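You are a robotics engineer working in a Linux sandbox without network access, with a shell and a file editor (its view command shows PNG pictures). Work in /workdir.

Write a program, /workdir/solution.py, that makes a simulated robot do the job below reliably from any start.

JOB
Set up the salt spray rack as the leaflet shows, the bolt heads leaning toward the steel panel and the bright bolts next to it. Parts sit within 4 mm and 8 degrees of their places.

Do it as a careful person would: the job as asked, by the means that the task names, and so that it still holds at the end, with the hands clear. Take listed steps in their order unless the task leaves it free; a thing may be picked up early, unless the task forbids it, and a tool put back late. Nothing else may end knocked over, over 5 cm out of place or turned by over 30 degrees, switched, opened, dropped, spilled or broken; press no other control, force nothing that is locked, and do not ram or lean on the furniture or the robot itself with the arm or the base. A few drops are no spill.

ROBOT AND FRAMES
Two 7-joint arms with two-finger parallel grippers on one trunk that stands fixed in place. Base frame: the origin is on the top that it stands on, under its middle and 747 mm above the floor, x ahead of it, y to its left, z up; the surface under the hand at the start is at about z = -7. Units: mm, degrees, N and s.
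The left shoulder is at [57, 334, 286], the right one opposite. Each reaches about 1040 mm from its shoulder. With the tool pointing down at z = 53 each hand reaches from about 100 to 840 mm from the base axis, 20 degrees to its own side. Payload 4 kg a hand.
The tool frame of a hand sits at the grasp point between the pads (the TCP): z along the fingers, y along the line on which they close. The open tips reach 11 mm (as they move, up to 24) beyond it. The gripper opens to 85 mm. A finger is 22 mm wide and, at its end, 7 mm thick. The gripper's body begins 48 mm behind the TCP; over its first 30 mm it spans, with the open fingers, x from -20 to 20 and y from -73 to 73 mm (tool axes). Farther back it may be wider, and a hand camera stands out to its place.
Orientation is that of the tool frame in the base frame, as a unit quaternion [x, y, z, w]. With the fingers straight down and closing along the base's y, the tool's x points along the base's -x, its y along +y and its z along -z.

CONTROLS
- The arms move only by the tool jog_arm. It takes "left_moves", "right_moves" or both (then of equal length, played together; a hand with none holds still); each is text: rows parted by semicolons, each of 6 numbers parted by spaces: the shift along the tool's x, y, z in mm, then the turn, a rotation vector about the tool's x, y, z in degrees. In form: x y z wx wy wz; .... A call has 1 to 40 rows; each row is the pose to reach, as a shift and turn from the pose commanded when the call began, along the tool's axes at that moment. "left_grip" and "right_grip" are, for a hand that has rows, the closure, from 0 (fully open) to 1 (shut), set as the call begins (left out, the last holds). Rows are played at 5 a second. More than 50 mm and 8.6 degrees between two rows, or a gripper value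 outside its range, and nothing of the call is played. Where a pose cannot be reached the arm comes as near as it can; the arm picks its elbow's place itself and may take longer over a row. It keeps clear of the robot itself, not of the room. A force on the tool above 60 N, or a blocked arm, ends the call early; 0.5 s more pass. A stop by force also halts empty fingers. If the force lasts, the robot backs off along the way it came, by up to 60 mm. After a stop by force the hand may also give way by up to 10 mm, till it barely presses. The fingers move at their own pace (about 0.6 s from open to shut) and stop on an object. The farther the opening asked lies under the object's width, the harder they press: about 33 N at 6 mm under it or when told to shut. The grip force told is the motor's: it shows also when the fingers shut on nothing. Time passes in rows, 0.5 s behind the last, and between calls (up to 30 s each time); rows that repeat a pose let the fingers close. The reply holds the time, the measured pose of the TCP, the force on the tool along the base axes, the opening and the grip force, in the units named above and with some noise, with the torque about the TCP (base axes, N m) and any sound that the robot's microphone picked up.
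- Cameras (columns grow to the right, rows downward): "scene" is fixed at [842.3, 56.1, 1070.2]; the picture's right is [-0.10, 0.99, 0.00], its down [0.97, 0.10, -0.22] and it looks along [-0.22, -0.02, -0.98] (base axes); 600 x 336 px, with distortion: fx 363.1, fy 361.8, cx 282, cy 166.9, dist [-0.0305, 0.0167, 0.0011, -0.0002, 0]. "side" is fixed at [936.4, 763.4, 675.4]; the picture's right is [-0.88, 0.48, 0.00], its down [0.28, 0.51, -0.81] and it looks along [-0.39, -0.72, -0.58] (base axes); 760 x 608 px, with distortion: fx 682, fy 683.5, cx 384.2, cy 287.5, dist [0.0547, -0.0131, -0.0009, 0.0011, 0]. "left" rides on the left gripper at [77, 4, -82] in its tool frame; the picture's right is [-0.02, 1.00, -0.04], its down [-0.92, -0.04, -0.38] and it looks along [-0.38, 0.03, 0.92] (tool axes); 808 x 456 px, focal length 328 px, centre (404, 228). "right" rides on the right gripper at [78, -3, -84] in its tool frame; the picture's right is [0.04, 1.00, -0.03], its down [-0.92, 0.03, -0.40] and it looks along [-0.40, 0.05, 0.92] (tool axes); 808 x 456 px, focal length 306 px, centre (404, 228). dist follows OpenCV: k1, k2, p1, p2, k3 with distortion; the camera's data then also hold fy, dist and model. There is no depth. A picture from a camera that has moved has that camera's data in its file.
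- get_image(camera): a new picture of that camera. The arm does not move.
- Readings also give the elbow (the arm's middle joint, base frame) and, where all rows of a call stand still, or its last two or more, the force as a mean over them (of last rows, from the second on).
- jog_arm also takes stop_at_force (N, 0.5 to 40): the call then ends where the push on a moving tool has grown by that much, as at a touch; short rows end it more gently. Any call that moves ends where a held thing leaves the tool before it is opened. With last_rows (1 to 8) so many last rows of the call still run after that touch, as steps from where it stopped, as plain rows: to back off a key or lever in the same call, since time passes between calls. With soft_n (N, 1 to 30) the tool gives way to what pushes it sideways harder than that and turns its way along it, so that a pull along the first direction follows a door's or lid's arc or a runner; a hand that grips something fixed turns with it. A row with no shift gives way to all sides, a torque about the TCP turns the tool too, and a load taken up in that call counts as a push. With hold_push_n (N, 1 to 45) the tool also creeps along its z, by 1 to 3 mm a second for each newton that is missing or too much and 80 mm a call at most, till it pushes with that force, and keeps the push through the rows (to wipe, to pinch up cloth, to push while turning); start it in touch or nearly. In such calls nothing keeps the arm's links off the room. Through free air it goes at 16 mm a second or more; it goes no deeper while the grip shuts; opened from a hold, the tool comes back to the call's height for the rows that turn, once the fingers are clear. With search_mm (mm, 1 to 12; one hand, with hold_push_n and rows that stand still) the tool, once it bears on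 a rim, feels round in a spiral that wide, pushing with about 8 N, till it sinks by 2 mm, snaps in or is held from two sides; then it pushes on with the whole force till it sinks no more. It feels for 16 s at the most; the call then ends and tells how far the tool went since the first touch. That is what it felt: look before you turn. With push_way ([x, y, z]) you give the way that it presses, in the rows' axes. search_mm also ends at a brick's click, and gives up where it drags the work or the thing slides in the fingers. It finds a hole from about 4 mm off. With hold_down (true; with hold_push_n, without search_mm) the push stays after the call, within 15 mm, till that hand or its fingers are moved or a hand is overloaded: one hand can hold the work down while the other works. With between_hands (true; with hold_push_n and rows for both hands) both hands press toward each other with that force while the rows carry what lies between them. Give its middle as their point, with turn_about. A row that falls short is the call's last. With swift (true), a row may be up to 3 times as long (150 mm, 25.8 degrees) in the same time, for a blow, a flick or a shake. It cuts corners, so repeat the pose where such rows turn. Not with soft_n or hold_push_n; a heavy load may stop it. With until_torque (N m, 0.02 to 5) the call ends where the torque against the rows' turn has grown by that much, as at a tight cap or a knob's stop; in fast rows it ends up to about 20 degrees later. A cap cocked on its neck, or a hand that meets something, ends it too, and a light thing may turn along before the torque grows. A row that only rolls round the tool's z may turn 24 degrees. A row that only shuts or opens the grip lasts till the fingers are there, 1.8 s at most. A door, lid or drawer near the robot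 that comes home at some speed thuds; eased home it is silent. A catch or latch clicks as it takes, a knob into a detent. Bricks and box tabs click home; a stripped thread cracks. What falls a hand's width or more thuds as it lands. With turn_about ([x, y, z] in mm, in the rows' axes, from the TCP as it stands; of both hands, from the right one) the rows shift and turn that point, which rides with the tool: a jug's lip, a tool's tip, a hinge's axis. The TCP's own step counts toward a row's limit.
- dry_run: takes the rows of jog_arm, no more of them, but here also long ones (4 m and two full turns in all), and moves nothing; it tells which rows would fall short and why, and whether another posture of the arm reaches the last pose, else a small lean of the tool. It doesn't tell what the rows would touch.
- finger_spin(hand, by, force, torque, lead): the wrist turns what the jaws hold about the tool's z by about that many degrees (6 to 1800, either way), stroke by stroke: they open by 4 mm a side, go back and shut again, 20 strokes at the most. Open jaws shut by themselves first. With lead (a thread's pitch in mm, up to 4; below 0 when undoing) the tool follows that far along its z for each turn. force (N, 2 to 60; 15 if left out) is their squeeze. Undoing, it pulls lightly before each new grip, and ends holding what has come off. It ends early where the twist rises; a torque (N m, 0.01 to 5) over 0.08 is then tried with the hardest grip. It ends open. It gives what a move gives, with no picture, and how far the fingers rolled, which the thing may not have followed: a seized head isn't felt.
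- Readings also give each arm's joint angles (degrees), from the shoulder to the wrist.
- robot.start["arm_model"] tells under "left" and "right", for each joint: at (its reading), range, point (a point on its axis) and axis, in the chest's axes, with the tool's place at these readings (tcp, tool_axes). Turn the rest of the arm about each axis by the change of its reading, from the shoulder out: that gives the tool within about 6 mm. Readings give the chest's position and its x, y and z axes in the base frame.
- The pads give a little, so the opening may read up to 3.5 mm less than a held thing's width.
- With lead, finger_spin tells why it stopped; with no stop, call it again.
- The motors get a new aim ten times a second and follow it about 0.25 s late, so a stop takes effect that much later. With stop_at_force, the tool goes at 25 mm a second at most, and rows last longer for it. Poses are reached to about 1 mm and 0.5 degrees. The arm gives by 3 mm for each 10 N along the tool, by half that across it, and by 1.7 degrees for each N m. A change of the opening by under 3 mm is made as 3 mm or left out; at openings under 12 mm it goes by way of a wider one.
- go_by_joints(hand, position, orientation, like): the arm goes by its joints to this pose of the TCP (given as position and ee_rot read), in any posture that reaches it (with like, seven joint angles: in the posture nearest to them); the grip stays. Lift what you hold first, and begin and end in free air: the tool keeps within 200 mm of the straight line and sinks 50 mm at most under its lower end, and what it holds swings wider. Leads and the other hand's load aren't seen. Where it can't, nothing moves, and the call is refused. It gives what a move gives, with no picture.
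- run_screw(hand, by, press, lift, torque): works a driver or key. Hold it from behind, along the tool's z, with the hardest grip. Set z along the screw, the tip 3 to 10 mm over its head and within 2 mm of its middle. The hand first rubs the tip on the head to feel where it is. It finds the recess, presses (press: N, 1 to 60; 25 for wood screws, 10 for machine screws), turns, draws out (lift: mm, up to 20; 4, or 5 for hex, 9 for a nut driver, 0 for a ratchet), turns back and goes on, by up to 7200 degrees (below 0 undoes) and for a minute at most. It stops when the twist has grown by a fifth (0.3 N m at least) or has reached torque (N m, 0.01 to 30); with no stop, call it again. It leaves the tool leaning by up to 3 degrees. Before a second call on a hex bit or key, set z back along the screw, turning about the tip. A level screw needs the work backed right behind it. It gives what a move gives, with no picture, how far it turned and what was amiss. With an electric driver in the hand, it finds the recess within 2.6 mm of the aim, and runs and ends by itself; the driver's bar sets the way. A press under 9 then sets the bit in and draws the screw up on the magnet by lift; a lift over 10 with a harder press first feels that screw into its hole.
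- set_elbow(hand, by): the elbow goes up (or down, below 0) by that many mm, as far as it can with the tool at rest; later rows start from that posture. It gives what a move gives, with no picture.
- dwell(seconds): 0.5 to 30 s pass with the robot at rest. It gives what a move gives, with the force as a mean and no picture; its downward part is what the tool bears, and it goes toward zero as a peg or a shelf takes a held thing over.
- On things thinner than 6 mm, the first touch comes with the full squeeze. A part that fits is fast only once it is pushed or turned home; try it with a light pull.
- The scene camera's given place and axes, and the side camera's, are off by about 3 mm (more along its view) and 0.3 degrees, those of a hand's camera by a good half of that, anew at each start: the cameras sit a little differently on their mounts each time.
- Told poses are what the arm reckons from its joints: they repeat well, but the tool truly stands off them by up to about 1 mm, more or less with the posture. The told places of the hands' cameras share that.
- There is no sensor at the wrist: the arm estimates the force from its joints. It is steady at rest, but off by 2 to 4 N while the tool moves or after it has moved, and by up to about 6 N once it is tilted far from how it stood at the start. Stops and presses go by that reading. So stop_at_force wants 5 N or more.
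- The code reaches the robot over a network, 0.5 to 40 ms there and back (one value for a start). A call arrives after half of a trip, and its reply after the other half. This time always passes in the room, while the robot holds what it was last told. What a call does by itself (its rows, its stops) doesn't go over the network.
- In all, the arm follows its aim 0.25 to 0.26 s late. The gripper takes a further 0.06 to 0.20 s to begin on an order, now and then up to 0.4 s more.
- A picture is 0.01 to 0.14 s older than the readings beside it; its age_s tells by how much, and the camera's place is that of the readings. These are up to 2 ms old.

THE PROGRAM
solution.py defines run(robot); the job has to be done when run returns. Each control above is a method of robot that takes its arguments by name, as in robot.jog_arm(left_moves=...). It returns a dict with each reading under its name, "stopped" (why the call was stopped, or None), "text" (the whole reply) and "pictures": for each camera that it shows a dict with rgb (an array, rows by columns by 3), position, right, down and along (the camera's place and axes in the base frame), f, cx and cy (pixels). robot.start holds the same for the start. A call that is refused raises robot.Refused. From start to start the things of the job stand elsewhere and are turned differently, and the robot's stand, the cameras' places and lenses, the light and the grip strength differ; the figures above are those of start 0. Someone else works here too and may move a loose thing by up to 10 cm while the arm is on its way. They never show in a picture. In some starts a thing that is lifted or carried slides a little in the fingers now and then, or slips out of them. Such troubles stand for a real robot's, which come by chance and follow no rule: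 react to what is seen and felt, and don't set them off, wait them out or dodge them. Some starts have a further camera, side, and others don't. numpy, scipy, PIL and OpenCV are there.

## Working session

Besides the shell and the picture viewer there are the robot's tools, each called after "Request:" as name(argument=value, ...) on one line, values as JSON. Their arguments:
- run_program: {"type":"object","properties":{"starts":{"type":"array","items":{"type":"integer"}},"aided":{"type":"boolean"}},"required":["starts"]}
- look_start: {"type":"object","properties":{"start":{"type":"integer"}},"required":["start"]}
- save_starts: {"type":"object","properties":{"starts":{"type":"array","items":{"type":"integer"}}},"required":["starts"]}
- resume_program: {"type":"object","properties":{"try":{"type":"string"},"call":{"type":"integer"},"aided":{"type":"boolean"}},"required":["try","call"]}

Start 0 reads:
t: 0.0
left_position: [404.2, 219.4, 318.3]
left_ee_rot: [-0.001, 1.0, 0.0, 0.0]
left_ft_force: [0.0, 0.0, 0.0]
left_torque: [0.0, 0.0, 0.0]
left_grip_width: 85.3
left_grip_force: 0.2
left_joint angles: [-38.1, 25.2, -80.7, 94.5, 25.1, 82.0, 134.6]
left_elbow: [188.9, 445.1, 669.0]
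right_position: [417.0, -194.5, 325.4]
right_ee_rot: [0.001, 1.0, 0.001, 0.0]
right_ft_force: [0.0, 0.0, 0.0]
right_torque: [0.0, 0.0, 0.0]
right_grip_width: 85.3
right_grip_force: 0.0
right_joint angles: [-21.9, 17.7, -56.7, 90.5, 14.9, 79.9, 143.7]
right_elbow: [171.0, -382.9, 688.0]
chest position: [-0.2, -0.2, 285.6]
chest axes: [[1.0, 0.0003, 0.0], [-0.0003, 1.0, 0.0], [0.0, 0.0, 1.0]]
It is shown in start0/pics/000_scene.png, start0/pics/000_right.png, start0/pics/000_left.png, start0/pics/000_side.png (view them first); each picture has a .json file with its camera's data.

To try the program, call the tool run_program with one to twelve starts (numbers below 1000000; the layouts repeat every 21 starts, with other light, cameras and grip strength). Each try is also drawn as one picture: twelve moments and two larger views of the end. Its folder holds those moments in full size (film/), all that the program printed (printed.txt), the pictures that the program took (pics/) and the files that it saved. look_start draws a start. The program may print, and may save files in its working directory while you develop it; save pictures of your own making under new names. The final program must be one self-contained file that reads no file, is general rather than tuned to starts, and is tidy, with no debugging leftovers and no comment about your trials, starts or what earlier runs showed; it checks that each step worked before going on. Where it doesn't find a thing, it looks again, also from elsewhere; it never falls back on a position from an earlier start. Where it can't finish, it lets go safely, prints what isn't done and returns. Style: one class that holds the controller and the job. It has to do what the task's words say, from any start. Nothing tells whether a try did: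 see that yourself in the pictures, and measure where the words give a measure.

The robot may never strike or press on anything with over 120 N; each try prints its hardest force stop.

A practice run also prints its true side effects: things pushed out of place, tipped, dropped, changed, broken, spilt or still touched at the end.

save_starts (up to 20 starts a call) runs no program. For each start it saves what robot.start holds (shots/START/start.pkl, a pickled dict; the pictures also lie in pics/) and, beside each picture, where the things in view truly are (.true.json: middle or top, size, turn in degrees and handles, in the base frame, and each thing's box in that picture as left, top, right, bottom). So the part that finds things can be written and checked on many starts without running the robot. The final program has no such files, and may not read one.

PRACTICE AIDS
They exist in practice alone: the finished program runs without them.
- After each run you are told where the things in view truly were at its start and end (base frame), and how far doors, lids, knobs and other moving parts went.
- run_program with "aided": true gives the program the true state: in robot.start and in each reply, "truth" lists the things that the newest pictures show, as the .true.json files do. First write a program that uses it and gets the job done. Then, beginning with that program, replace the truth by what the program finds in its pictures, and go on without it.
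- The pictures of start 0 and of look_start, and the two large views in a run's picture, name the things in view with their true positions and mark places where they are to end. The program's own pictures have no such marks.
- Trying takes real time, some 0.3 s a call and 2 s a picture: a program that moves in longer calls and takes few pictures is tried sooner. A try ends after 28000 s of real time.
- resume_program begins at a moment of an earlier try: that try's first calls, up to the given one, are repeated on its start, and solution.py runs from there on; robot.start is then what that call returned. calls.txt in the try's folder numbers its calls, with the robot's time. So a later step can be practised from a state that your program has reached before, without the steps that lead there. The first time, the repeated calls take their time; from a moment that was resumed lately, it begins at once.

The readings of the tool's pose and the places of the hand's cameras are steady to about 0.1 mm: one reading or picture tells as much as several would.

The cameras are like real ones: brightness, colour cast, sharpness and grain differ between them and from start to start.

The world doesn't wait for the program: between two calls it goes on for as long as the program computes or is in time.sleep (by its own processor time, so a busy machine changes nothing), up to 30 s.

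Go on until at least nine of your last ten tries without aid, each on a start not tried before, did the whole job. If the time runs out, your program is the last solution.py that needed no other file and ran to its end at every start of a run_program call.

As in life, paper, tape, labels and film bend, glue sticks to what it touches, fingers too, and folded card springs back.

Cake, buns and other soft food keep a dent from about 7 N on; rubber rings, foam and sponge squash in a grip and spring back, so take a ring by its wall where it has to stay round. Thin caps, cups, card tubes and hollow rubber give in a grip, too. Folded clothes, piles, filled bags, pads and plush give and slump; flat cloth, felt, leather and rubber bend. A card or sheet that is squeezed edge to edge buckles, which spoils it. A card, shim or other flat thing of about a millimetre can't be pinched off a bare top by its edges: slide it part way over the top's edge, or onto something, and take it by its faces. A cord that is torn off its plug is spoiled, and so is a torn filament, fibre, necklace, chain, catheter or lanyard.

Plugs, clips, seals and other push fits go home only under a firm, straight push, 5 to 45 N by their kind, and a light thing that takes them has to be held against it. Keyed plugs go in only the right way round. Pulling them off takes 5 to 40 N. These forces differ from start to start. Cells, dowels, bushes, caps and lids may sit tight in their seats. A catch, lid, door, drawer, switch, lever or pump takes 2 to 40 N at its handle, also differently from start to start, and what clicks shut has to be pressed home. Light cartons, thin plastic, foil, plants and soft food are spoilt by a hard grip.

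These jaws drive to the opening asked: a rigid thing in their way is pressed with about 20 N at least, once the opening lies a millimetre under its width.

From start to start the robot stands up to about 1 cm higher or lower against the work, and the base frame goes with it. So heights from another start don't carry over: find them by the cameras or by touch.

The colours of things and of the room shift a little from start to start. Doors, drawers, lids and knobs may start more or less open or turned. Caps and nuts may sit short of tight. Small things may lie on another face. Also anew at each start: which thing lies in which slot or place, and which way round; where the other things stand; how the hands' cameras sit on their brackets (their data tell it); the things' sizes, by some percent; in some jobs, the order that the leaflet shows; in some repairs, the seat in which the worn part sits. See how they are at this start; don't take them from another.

```bash
cd /workdir; ls -laR . | head -50; cat start0/pics/*.json; nproc; python3 -c "import cv2,scipy,numpy;print(cv2.__version__,scipy.__version__,numpy.__version__)"
```

```text
.:
total 16
drwxr-xr-x  4 agent agent 4096 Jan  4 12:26 .
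drwxr-xr-x 22 root  root  4096 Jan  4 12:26 ..
drwxr-xr-x  2 agent agent 4096 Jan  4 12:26 pics
drwxr-xr-x  3 agent agent 4096 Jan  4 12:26 start0

./pics:
total 8
drwxr-xr-x 2 agent agent 4096 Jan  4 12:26 .
drwxr-xr-x 4 agent agent 4096 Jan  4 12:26 ..

./start0:
total 12
drwxr-xr-x 3 agent agent 4096 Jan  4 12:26 .
drwxr-xr-x 4 agent agent 4096 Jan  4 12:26 ..
drwxr-xr-x 2 agent agent 4096 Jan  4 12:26 pics

./start0/pics:
total 1964
drwxr-xr-x 2 agent agent   4096 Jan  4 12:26 .
drwxr-xr-x 3 agent agent   4096 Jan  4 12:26 ..
-rw-r--r-- 1 agent agent    194 Jan  1  1970 000_left.json
-rw-r--r-- 1 agent agent 536382 Jan  1  1970 000_left.png
-rw-r--r-- 1 agent agent    195 Jan  1  1970 000_right.json
-rw-r--r-- 1 agent agent 496802 Jan  1  1970 000_right.png
-rw-r--r-- 1 agent agent    272 Jan  1  1970 000_scene.json
-rw-r--r-- 1 agent agent 260303 Jan  1  1970 000_scene.png
-rw-r--r-- 1 agent agent    274 Jan  1  1970 000_side.json
-rw-r--r-- 1 agent agent 684660 Jan  1  1970 000_side.png
{"position": [327.3, 223.3, 399.5], "right": [0.0218, 0.9991, 0.0378], "down": [0.924, -0.0346, 0.3808], "along": [0.3818, 0.0267, -0.9239], "f": 328.4, "cx": 404.0, "cy": 228.0, "age_s": 0.105}{"position": [338.2, -195.6, 409.6], "right": [-0.0432, 0.9986, 0.031], "down": [0.9164, 0.0272, 0.3993], "along": [0.3978, 0.0457, -0.9163], "f": 306.4, "cx": 404.0, "cy": 228.0, "age_s": 0.116}{"position": [842.3, 56.1, 1070.2], "right": [-0.1024, 0.9947, 0.0], "down": [0.9699, 0.0998, -0.222], "along": [-0.2208, -0.0227, -0.9751], "f": 363.1, "cx": 282.0, "cy": 166.9, "fy": 361.8, "dist": [-0.0305, 0.0167, 0.0011, -0.0002, 0], "model": "radial", "age_s": 0.09}{"position": [936.4, 763.4, 675.4], "right": [-0.8796, 0.4757, 0.0], "down": [0.2769, 0.5121, -0.8131], "along": [-0.3868, -0.7152,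 -0.5822], "f": 682.0, "cx": 384.2, "cy": 287.5, "fy": 683.5, "dist": [0.0547, -0.0131, -0.0009, 0.0011, 0], "model": "radial", "age_s": 0.097}2
4.12.0 1.16.1 2.3.5
```

View /workdir/start0/pics/000_scene.png

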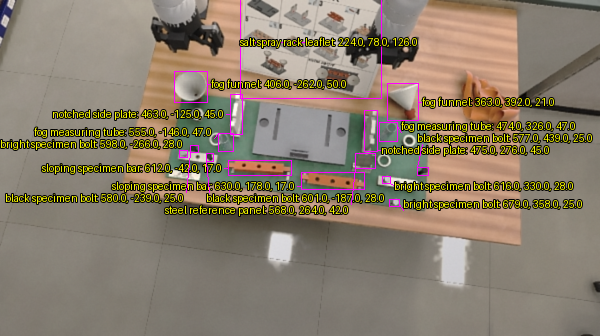

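View /workdir/start0/pics/000_right.png

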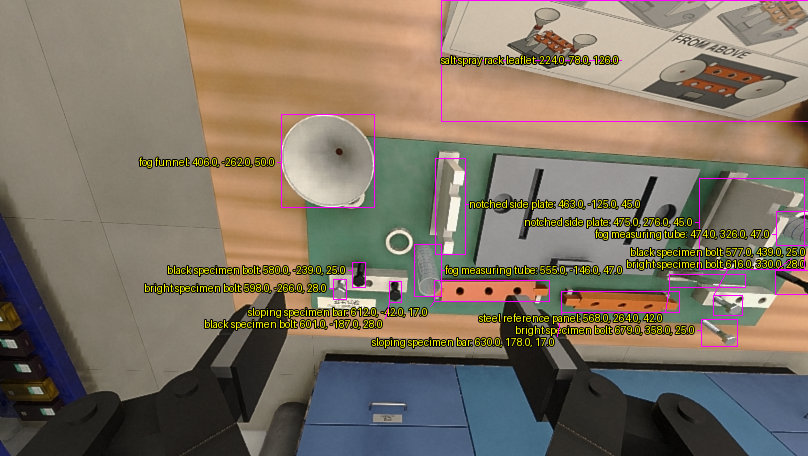

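View /workdir/start0/pics/000_left.png

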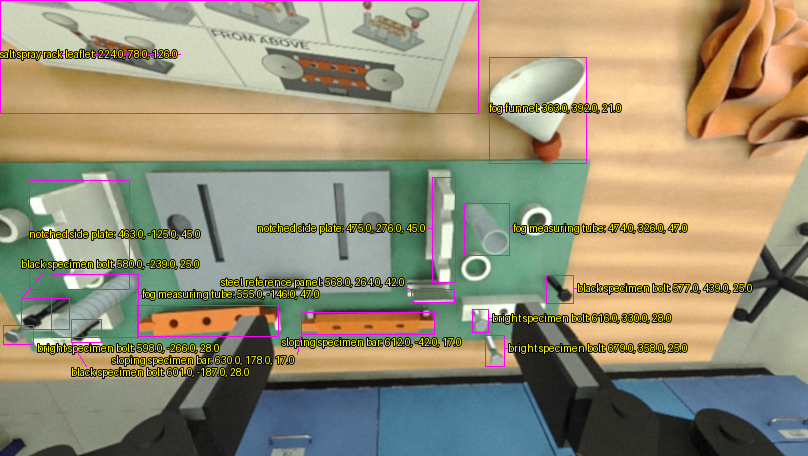

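View /workdir/start0/pics/000_side.png

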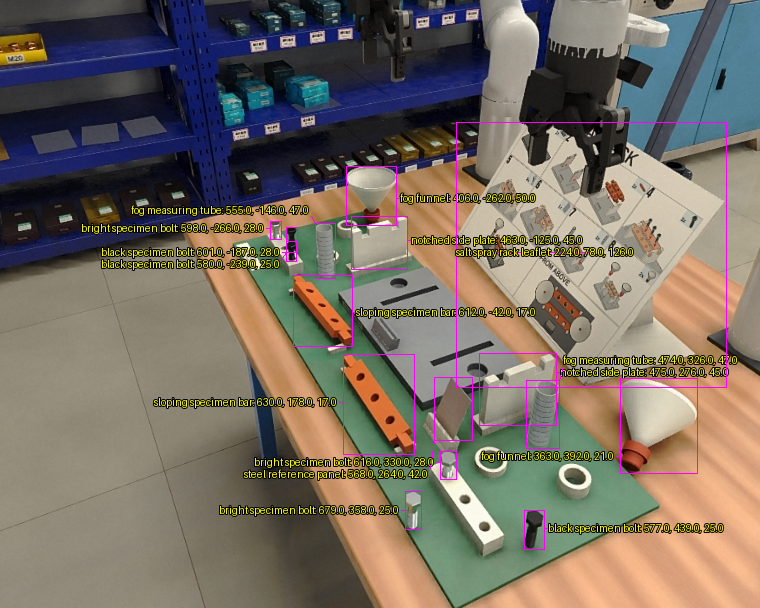

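Request:
save_starts(starts=[0,1,2,3,4,5,6,7,8,9,10,11,12,13,14,15,16,17,18,19])

```text
shots/0: start.pkl, pics/000_scene.true.json, pics/000_right.true.json, pics/000_left.true.json, pics/000_side.true.json
shots/1: start.pkl, pics/000_scene.true.json, pics/000_right.true.json, pics/000_left.true.json, pics/000_side.true.json
shots/2: start.pkl, pics/000_scene.true.json, pics/000_right.true.json, pics/000_left.true.json, pics/000_side.true.json
shots/3: start.pkl, pics/000_scene.true.json, pics/000_right.true.json, pics/000_left.true.json, pics/000_side.true.json
shots/4: start.pkl, pics/000_scene.true.json, pics/000_right.true.json, pics/000_left.true.json, pics/000_side.true.json
shots/5: start.pkl, pics/000_scene.true.json, pics/000_right.true.json, pics/000_left.true.json, pics/000_side.true.json
shots/6: start.pkl, pics/000_scene.true.json, pics/000_right.true.json, pics/000_left.true.json, pics/000_side.true.json
shots/7: start.pkl, pics/000_scene.true.json, pics/000_right.true.json, pics/000_left.true.json, pics/000_side.true.json
shots/8: start.pkl, pics/000_scene.true.json, pics/000_right.true.json, pics/000_left.true.json, pics/000_side.true.json
shots/9: start.pkl, pics/000_scene.true.json, pics/000_right.true.json, pics/000_left.true.json, pics/000_side.true.json
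shots/10: start.pkl, pics/000_scene.true.json, pics/000_right.true.json, pics/000_left.true.json, pics/000_side.true.json
shots/11: start.pkl, pics/000_scene.true.json, pics/000_right.true.json, pics/000_left.true.json, pics/000_side.true.json
shots/12: start.pkl, pics/000_scene.true.json, pics/000_right.true.json, pics/000_left.true.json, pics/000_side.true.json
shots/13: start.pkl, pics/000_scene.true.json, pics/000_right.true.json, pics/000_left.true.json, pics/000_side.true.json
shots/14: start.pkl, pics/000_scene.true.json, pics/000_right.true.json, pics/000_left.true.json, pics/000_side.true.json
shots/15: start.pkl, pics/000_scene.true.json, pics/000_right.true.json, pics/000_left.true.json, pics/000_side.true.json
shots/16: start.pkl, pics/000_scene.true.json, pics/000_right.true.json, pics/000_left.true.json, pics/000_side.true.json
shots/17: start.pkl, pics/000_scene.true.json, pics/000_right.true.json, pics/000_left.true.json, pics/000_side.true.json
shots/18: start.pkl, pics/000_scene.true.json, pics/000_right.true.json, pics/000_left.true.json, pics/000_side.true.json
shots/19: start.pkl, pics/000_scene.true.json, pics/000_right.true.json, pics/000_left.true.json, pics/000_side.true.json
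```

```bash
cd /workdir; ls -la shots/0 shots/0/pics; for c in scene side left; do echo $c; cat shots/0/pics/000_$c.true.json; echo; done; python3 -c "
import pickle
d=pickle.load(open('shots/0/start.pkl','rb'))
for k,v in d.items():
    if k!='pictures': print(k,repr(v))
    else:
        for c,p in v.items(): print(c,{a:(b if a!='rgb' else b.shape) for a,b in p.items()})
"
```

```text
shots/0:
total 4124
drwxr-xr-x  3 agent agent    4096 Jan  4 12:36 .
drwxr-xr-x 22 agent agent    4096 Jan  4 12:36 ..
drwxr-xr-x  2 agent agent    4096 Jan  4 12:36 pics
-rw-r--r--  1 agent agent 4206949 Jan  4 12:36 start.pkl

shots/0/pics:
total 1964
drwxr-xr-x 2 agent agent   4096 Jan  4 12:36 .
drwxr-xr-x 3 agent agent   4096 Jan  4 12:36 ..
-rw-r--r-- 1 agent agent    194 Jan  1  1970 000_left.json
-rw-r--r-- 1 agent agent 537448 Jan  1  1970 000_left.png
-rw-r--r-- 1 agent agent   2771 Jan  1  1970 000_left.true.json
-rw-r--r-- 1 agent agent    195 Jan  1  1970 000_right.json
-rw-r--r-- 1 agent agent 492095 Jan  1  1970 000_right.png
-rw-r--r-- 1 agent agent   2782 Jan  1  1970 000_right.true.json
-rw-r--r-- 1 agent agent    272 Jan  1  1970 000_scene.json
-rw-r--r-- 1 agent agent 241174 Jan  1  1970 000_scene.png
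-rw-r--r-- 1 agent agent   2809 Jan  1  1970 000_scene.true.json
-rw-r--r-- 1 agent agent    274 Jan  1  1970 000_side.json
-rw-r--r-- 1 agent agent 690688 Jan  1  1970 000_side.png
-rw-r--r-- 1 agent agent   2813 Jan  1  1970 000_side.true.json
scene
{"time_s": 0.0, "things": [{"name": "notched side plate", "centre": [463.0, -125.0, 45.0], "size": [11.0, 103.0, 82.0], "yaw": 88.0, "tilt": 0, "foot_top_z": [4.0, 86.0], "box": [230, 94, 242, 134]}, {"name": "sloping specimen bar", "centre": [612.0, -42.0, 17.0], "size": [186.0, 32.0, 22.0], "yaw": -88.0, "tilt": 0, "foot_top_z": [5.0, 28.0], "box": [228, 160, 291, 175]}, {"name": "bright specimen bolt", "centre": [598.0, -266.0, 28.0], "size": [17.0, 19.0, 49.0], "yaw": 88.0, "tilt": 0, "foot_top_z": [4.0, 53.0], "box": [179, 150, 187, 157]}, {"name": "bright specimen bolt", "centre": [679.0, 358.0, 25.0], "size": [17.0, 19.0, 49.0], "yaw": 25.0, "tilt": 0, "foot_top_z": [1.0, 50.0], "box": [389, 199, 399, 206]}, {"name": "bright specimen bolt", "centre": [616.0, 330.0, 28.0], "size": [17.0, 19.0, 49.0], "yaw": 157.0, "tilt": 0, "foot_top_z": [4.0, 53.0], "box": [382, 176, 390, 183]}, {"name": "fog measuring tube", "centre": [555.0, -146.0, 47.0], "size": [28.0, 28.0, 93.0], "yaw": -85.0, "tilt": 0, "foot_top_z": [1.0, 94.0], "box": [218, 133, 233, 151]}, {"name": "fog funnel", "centre": [406.0, -262.0, 50.0], "size": [93.0, 89.0, 99.0], "yaw": 164.0, "tilt": 0, "foot_top_z": [1.0, 100.0], "box": [174, 71, 207, 102]}, {"name": "notched side plate", "centre": [475.0, 276.0, 45.0], "size": [11.0, 103.0, 82.0], "yaw": 88.0, "tilt": 0, "foot_top_z": [4.0, 86.0], "box": [364, 110, 377, 151]}, {"name": "sloping specimen bar", "centre": [630.0, 178.0, 17.0], "size": [186.0, 32.0, 22.0], "yaw": 88.0, "tilt": 0, "foot_top_z": [5.0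, 28.0], "box": [301, 172, 364, 189]}, {"name": "black specimen bolt", "centre": [601.0, -187.0, 28.0], "size": [17.0, 19.0, 49.0], "yaw": -80.0, "tilt": 0, "foot_top_z": [4.0, 53.0], "box": [206, 153, 213, 161]}, {"name": "black specimen bolt", "centre": [580.0, -239.0, 25.0], "size": [17.0, 19.0, 49.0], "yaw": -98.0, "tilt": 0, "foot_top_z": [1.0, 50.0], "box": [190, 145, 198, 152]}, {"name": "black specimen bolt", "centre": [577.0, 439.0, 25.0], "size": [17.0, 19.0, 49.0], "yaw": 133.0, "tilt": 0, "foot_top_z": [1.0, 50.0], "box": [417, 167, 428, 175]}, {"name": "fog measuring tube", "centre": [474.0, 326.0, 47.0], "size": [28.0, 28.0, 93.0], "yaw": -116.0, "tilt": 0, "foot_top_z": [1.0, 94.0], "box": [379, 122, 397, 141]}, {"name": "fog funnel", "centre": [363.0, 392.0, 21.0], "size": [93.0, 89.0, 99.0], "yaw": 118.0, "tilt": 70, "foot_top_z": [-38.0, 79.0], "box": [387, 83, 418, 120]}, {"name": "steel reference panel", "centre": [568.0, 264.0, 42.0], "size": [47.0, 1.0, 75.0], "yaw": 88.0, "tilt": 20, "foot_top_z": [7.0, 77.0], "box": [355, 153, 375, 168]}, {"name": "salt spray rack leaflet", "centre": [224.0, 78.0, 126.0], "size": [420.0, 193.0, 265.0], "yaw": 82.0, "tilt": 0, "foot_top_z": [-7.0, 259.0], "box": [240, -11, 381, 98]}]}
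side
{"time_s": 0.0, "things": [{"name": "notched side plate", "centre": [463.0, -125.0, 45.0], "size": [11.0, 103.0, 82.0], "yaw": 88.0, "tilt": 0, "foot_top_z": [4.0, 86.0], "box": [351, 216, 407, 269]}, {"name": "sloping specimen bar", "centre": [612.0, -42.0, 17.0], "size": [186.0, 32.0, 22.0], "yaw": -88.0, "tilt": 0, "foot_top_z": [5.0, 28.0], "box": [293, 275, 352, 346]}, {"name": "bright specimen bolt", "centre": [598.0, -266.0, 28.0], "size": [17.0, 19.0, 49.0], "yaw": 88.0, "tilt": 0, "foot_top_z": [4.0, 53.0], "box": [270, 221, 281, 239]}, {"name": "bright specimen bolt", "centre": [679.0, 358.0, 25.0], "size": [17.0, 19.0, 49.0], "yaw": 25.0, "tilt": 0, "foot_top_z": [1.0, 50.0], "box": [405, 491, 421, 529]}, {"name": "bright specimen bolt", "centre": [616.0, 330.0, 28.0], "size": [17.0, 19.0, 49.0], "yaw": 157.0, "tilt": 0, "foot_top_z": [4.0, 53.0], "box": [440, 451, 456, 479]}, {"name": "fog measuring tube", "centre": [555.0, -146.0, 47.0], "size": [28.0, 28.0, 93.0], "yaw": -85.0, "tilt": 0, "foot_top_z": [1.0, 94.0], "box": [315, 223, 335, 278]}, {"name": "fog funnel", "centre": [406.0, -262.0, 50.0], "size": [93.0, 89.0, 99.0], "yaw": 164.0, "tilt": 0, "foot_top_z": [1.0, 100.0], "box": [346, 166, 396, 225]}, {"name": "notched side plate", "centre": [475.0, 276.0, 45.0], "size": [11.0, 103.0, 82.0], "yaw": 88.0, "tilt": 0, "foot_top_z": [4.0, 86.0], "box": [479, 353, 556, 425]}, {"name": "sloping specimen bar", "centre": [630.0, 178.0, 17.0], "size": [186.0, 32.0, 22.0], "yaw": 88.0, "tilt": 0, "foot_top_z": [5.0, 28.0], "box": [343, 354, 414, 454]}, {"name": "black specimen bolt", "centre": [601.0, -187.0, 28.0], "size": [17.0, 19.0, 49.0], "yaw": -80.0, "tilt": 0, "foot_top_z": [4.0, 53.0], "box": [286, 241, 296, 261]}, {"name": "black specimen bolt",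 "centre": [580.0, -239.0, 25.0], "size": [17.0, 19.0, 49.0], "yaw": -98.0, "tilt": 0, "foot_top_z": [1.0, 50.0], "box": [286, 227, 297, 252]}, {"name": "black specimen bolt", "centre": [577.0, 439.0, 25.0], "size": [17.0, 19.0, 49.0], "yaw": 133.0, "tilt": 0, "foot_top_z": [1.0, 50.0], "box": [524, 510, 544, 549]}, {"name": "fog measuring tube", "centre": [474.0, 326.0, 47.0], "size": [28.0, 28.0, 93.0], "yaw": -116.0, "tilt": 0, "foot_top_z": [1.0, 94.0], "box": [526, 380, 559, 448]}, {"name": "fog funnel", "centre": [363.0, 392.0, 21.0], "size": [93.0, 89.0, 99.0], "yaw": 118.0, "tilt": 70, "foot_top_z": [-38.0, 79.0], "box": [620, 378, 697, 473]}, {"name": "steel reference panel", "centre": [568.0, 264.0, 42.0], "size": [47.0, 1.0, 75.0], "yaw": 88.0, "tilt": 20, "foot_top_z": [7.0, 77.0], "box": [434, 377, 472, 440]}, {"name": "salt spray rack leaflet", "centre": [224.0, 78.0, 126.0], "size": [420.0, 193.0, 265.0], "yaw": 82.0, "tilt": 0, "foot_top_z": [-7.0, 259.0], "box": [456, 122, 726, 387]}]}
left
{"time_s": 0.0, "things": [{"name": "notched side plate", "centre": [463.0, -125.0, 45.0], "size": [11.0, 103.0, 82.0], "yaw": 88.0, "tilt": 0, "foot_top_z": [4.0, 86.0], "box": [29, 180, 129, 289]}, {"name": "sloping specimen bar", "centre": [612.0, -42.0, 17.0], "size": [186.0, 32.0, 22.0], "yaw": -88.0, "tilt": 0, "foot_top_z": [5.0, 28.0], "box": [137, 305, 278, 336]}, {"name": "bright specimen bolt", "centre": [598.0, -266.0, 28.0], "size": [17.0, 19.0, 49.0], "yaw": 88.0, "tilt": 0, "foot_top_z": [4.0, 53.0], "box": [3, 325, 33, 344]}, {"name": "bright specimen bolt", "centre": [679.0, 358.0, 25.0], "size": [17.0, 19.0, 49.0], "yaw": 25.0, "tilt": 0, "foot_top_z": [1.0, 50.0], "box": [485, 335, 504, 366]}, {"name": "bright specimen bolt", "centre": [616.0, 330.0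, 28.0], "size": [17.0, 19.0, 49.0], "yaw": 157.0, "tilt": 0, "foot_top_z": [4.0, 53.0], "box": [472, 309, 488, 332]}, {"name": "fog measuring tube", "centre": [555.0, -146.0, 47.0], "size": [28.0, 28.0, 93.0], "yaw": -85.0, "tilt": 0, "foot_top_z": [1.0, 94.0], "box": [51, 274, 138, 337]}, {"name": "fog funnel", "centre": [406.0, -262.0, 50.0], "size": [93.0, 89.0, 99.0], "yaw": 164.0, "tilt": 0, "foot_top_z": [1.0, 100.0]}, {"name": "notched side plate", "centre": [475.0, 276.0, 45.0], "size": [11.0, 103.0, 82.0], "yaw": 88.0, "tilt": 0, "foot_top_z": [4.0, 86.0], "box": [432, 177, 455, 282]}, {"name": "sloping specimen bar", "centre": [630.0, 178.0, 17.0], "size": [186.0, 32.0, 22.0], "yaw": 88.0, "tilt": 0, "foot_top_z": [5.0, 28.0], "box": [301, 312, 434, 334]}, {"name": "black specimen bolt", "centre": [601.0, -187.0, 28.0], "size": [17.0, 19.0, 49.0], "yaw": -80.0, "tilt": 0, "foot_top_z": [4.0, 53.0], "box": [71, 319, 101, 342]}, {"name": "black specimen bolt", "centre": [580.0, -239.0, 25.0], "size": [17.0, 19.0, 49.0], "yaw": -98.0, "tilt": 0, "foot_top_z": [1.0, 50.0], "box": [21, 298, 69, 329]}, {"name": "black specimen bolt", "centre": [577.0, 439.0, 25.0], "size": [17.0, 19.0, 49.0], "yaw": 133.0, "tilt": 0, "foot_top_z": [1.0, 50.0], "box": [546, 275, 573, 303]}, {"name": "fog measuring tube", "centre": [474.0, 326.0, 47.0], "size": [28.0, 28.0, 93.0], "yaw": -116.0, "tilt": 0, "foot_top_z": [1.0, 94.0], "box": [464, 203, 509, 255]}, {"name": "fog funnel", "centre": [363.0, 392.0, 21.0], "size": [93.0, 89.0, 99.0], "yaw": 118.0, "tilt": 70, "foot_top_z": [-38.0, 79.0], "box": [489, 57, 586, 163]}, {"name": "steel reference panel", "centre": [568.0, 264.0, 42.0], "size": [47.0, 1.0, 75.0], "yaw": 88.0, "tilt": 20, "foot_top_z": [7.0, 77.0], "box": [411, 289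, 454, 302]}, {"name": "salt spray rack leaflet", "centre": [224.0, 78.0, 126.0], "size": [420.0, 193.0, 265.0], "yaw": 82.0, "tilt": 0, "foot_top_z": [-7.0, 259.0], "box": [0, 0, 478, 113]}]}
stopped None
text 't: 0.0\nleft_position: [404.2, 219.4, 318.3]\nleft_ee_rot: [-0.001, 1.0, 0.0, 0.0]\nleft_ft_force: [0.0, 0.0, 0.0]\nleft_torque: [0.0, 0.0, 0.0]\nleft_grip_width: 85.3\nleft_grip_force: 0.2\nleft_joint angles: [-38.1, 25.2, -80.7, 94.5, 25.1, 82.0, 134.6]\nleft_elbow: [188.9, 445.1, 669.0]\nright_position: [417.0, -194.5, 325.4]\nright_ee_rot: [0.001, 1.0, 0.001, 0.0]\nright_ft_force: [0.0, 0.0, 0.0]\nright_torque: [0.0, 0.0, 0.0]\nright_grip_width: 85.3\nright_grip_force: 0.0\nright_joint angles: [-21.9, 17.7, -56.7, 90.5, 14.9, 79.9, 143.7]\nright_elbow: [171.0, -382.9, 688.0]\nchest position: [-0.2, -0.2, 285.6]\nchest axes: [[1.0, 0.0003, 0.0], [-0.0003, 1.0, 0.0], [0.0, 0.0, 1.0]]'
t 0.0
left_position [404.2, 219.4, 318.3]
left_ee_rot [-0.001, 1.0, 0.0, 0.0]
left_ft_force [0.0, 0.0, 0.0]
left_torque [0.0, 0.0, 0.0]
left_grip_width 85.3
left_grip_force 0.2
left_joint angles [-38.1, 25.2, -80.7, 94.5, 25.1, 82.0, 134.6]
left_elbow [188.9, 445.1, 669.0]
right_position [417.0, -194.5, 325.4]
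right_ee_rot [0.001, 1.0, 0.001, 0.0]
right_ft_force [0.0, 0.0, 0.0]
right_torque [0.0, 0.0, 0.0]
right_grip_width 85.3
right_grip_force 0.0
right_joint angles [-21.9, 17.7, -56.7, 90.5, 14.9, 79.9, 143.7]
right_elbow [171.0, -382.9, 688.0]
chest position [-0.2, -0.2, 285.6]
chest axes [[1.0, 0.0003, 0.0], [-0.0003, 1.0, 0.0], [0.0, 0.0, 1.0]]
scene {'position': array([ 842.3,   56.1, 1070.2]), 'right': array([-0.1024,  0.9947,  0.    ]), 'down': array([ 0.9699,  0.0998, -0.222 ]), 'along': array([-0.2208, -0.0227, -0.9751]), 'f': 363.1, 'cx': 282.0, 'cy': 166.9, 'fy': 361.8, 'dist': array([-0.0305,  0.0167,  0.0011, -0.0002,  0.    ]), 'model': 'radial', 'age_s': 0.09, 'rgb': (336, 600, 3)}
right {'position': array([ 338.2, -195.6,  409.6]), 'right': array([-0.0432,  0.9986,  0.031 ]), 'down': array([0.9164, 0.0272, 0.3993]), 'along': array([ 0.3978,  0.0457, -0.9163]), 'f': 306.4, 'cx': 404.0, 'cy': 228.0, 'age_s': 0.116, 'rgb': (456, 808, 3)}
left {'position': array([327.3, 223.3, 399.5]), 'right': array([0.0218, 0.9991, 0.0378]), 'down': array([ 0.924 , -0.0346,  0.3808]), 'along': array([ 0.3818,  0.0267, -0.9239]), 'f': 328.4, 'cx': 404.0, 'cy': 228.0, 'age_s': 0.105, 'rgb': (456, 808, 3)}
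side {'position': array([936.4, 763.4, 675.4]), 'right': array([-0.8796,  0.4757,  0.    ]), 'down': array([ 0.2769,  0.5121, -0.8131]), 'along': array([-0.3868, -0.7152, -0.5822]), 'f': 682.0, 'cx': 384.2, 'cy': 287.5, 'fy': 683.5, 'dist': array([ 0.0547, -0.0131, -0.0009,  0.0011,  0.    ]), 'model': 'radial', 'age_s': 0.097, 'rgb': (608, 760, 3)}
arm_model {'left': {'at': [-38.15, 25.16, -80.73, 94.52, 25.09, 81.97, 134.57], 'range': [[-175.0, 175.0], [-126.0, 126.0], [-175.0, 175.0], [2.0, 145.0], [-175.0, 175.0], [-117.0, 117.0], [-175.0, 175.0]], 'point': [[60.0, 330.0, -128.3], [56.7, 334.2, 0.0], [123.1, 394.5, 190.4], [189.6, 445.4, 383.5], [330.8, 294.2, 357.1], [404.3, 219.5, 342.3], [404.2, 219.4, 174.8]], 'axis': [[0.0, 0.0, -1.0], [-0.6177, 0.7864, 0.0], [0.3344, 0.2627, 0.9051], [0.603, 0.6785, -0.4197], [0.6957, -0.7046, -0.1397], [0.7116, 0.7025, 0.0002], [0.0002, 0.0001, -1.0]], 'slides': [False, False, False, False, False, False, False], 'tcp': [404.2, 219.4, 32.8], 'tool_axes': [[-1.0, -0.001, -0.0002], [-0.001, 1.0, 0.0001], [0.0002, 0.0001, -1.0]]}, 'right': {'at': [-21.86, 17.66, -56.68, 90.5, 14.89, 79.85, 143.7], 'range': [[-175.0, 175.0], [-126.0, 126.0], [-175.0, 175.0], [2.0, 145.0], [-175.0, 175.0], [-117.0, 117.0], [-175.0, 175.0]], 'point': [[60.0, -330.0, -128.3], [58.0, -335.0, 0.0], [114.9, -364.7, 200.5], [170.7, -383.3, 402.6], [332.9, -256.9, 367.7], [416.9, -195.2, 349.2], [416.9, -194.8, 181.8]], 'axis': [[0.0, 0.0, 1.0], [0.3724, 0.9281, 0.0], [-0.2816, 0.113, -0.9529], [-0.5345, 0.8063, 0.2535], [-0.7944, -0.5816, 0.1749], [-0.5907, 0.8069, 0.0006], [-0.0007, -0.0012, 1.0]], 'slides': [False, False, False, False, False, False, False], 'tcp': [417.0, -194.6, 39.7], 'tool_axes': [[-1.0, 0.0017, -0.0007], [0.0017, 1.0, 0.0012], [0.0007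, 0.0012, -1.0]]}}
```

Request:
save_starts(starts=[20,21,22,23,24,25,26,27,28,29,30,31,32,33,34,35,36,37,38,39])

```text
shots/20: start.pkl, pics/000_scene.true.json, pics/000_right.true.json, pics/000_left.true.json, pics/000_side.true.json
shots/21: start.pkl, pics/000_scene.true.json, pics/000_right.true.json, pics/000_left.true.json, pics/000_side.true.json
shots/22: start.pkl, pics/000_scene.true.json, pics/000_right.true.json, pics/000_left.true.json, pics/000_side.true.json
shots/23: start.pkl, pics/000_scene.true.json, pics/000_right.true.json, pics/000_left.true.json, pics/000_side.true.json
shots/24: start.pkl, pics/000_scene.true.json, pics/000_right.true.json, pics/000_left.true.json, pics/000_side.true.json
shots/25: start.pkl, pics/000_scene.true.json, pics/000_right.true.json, pics/000_left.true.json, pics/000_side.true.json
shots/26: start.pkl, pics/000_scene.true.json, pics/000_right.true.json, pics/000_left.true.json, pics/000_side.true.json
shots/27: start.pkl, pics/000_scene.true.json, pics/000_right.true.json, pics/000_left.true.json, pics/000_side.true.json
shots/28: start.pkl, pics/000_scene.true.json, pics/000_right.true.json, pics/000_left.true.json, pics/000_side.true.json
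shots/29: start.pkl, pics/000_scene.true.json, pics/000_right.true.json, pics/000_left.true.json, pics/000_side.true.json
shots/30: start.pkl, pics/000_scene.true.json, pics/000_right.true.json, pics/000_left.true.json, pics/000_side.true.json
shots/31: start.pkl, pics/000_scene.true.json, pics/000_right.true.json, pics/000_left.true.json, pics/000_side.true.json
shots/32: start.pkl, pics/000_scene.true.json, pics/000_right.true.json, pics/000_left.true.json, pics/000_side.true.json
shots/33: start.pkl, pics/000_scene.true.json, pics/000_right.true.json, pics/000_left.true.json, pics/000_side.true.json
shots/34: start.pkl, pics/000_scene.true.json, pics/000_right.true.json, pics/000_left.true.json, pics/000_side.true.json
shots/35: start.pkl, pics/000_scene.true.json, pics/000_right.true.json, pics/000_left.true.json, pics/000_side.true.json
shots/36: start.pkl, pics/000_scene.true.json, pics/000_right.true.json, pics/000_left.true.json, pics/000_side.true.json
shots/37: start.pkl, pics/000_scene.true.json, pics/000_right.true.json, pics/000_left.true.json, pics/000_side.true.json
shots/38: start.pkl, pics/000_scene.true.json, pics/000_right.true.json, pics/000_left.true.json, pics/000_side.true.json
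shots/39: start.pkl, pics/000_scene.true.json, pics/000_right.true.json, pics/000_left.true.json, pics/000_side.true.json
```

```bash
cd /workdir; mkdir -p v; cat > crop.py <<'E'
import sys,cv2
def crop(p,x0,y0,x1,y1,s,out):
    im=cv2.imread(p)[y0:y1,x0:x1]
    cv2.imwrite(out,cv2.resize(im,None,fx=s,fy=s,interpolation=cv2.INTER_CUBIC))
if __name__=='__main__':
    a=sys.argv
    crop(a[1],*map(int,a[2:6]),float(a[6]),a[7] if len(a)>7 else 'v/c.png')
E
python3 crop.py shots/0/pics/000_side.png 440 100 740 400 4 v/a.png
python3 crop.py shots/0/pics/000_side.png 230 150 710 608 2.5 v/b.png
python3 crop.py shots/0/pics/000_scene.png 140 0 460 230 4 v/c.png
```

```text
(no output)
```

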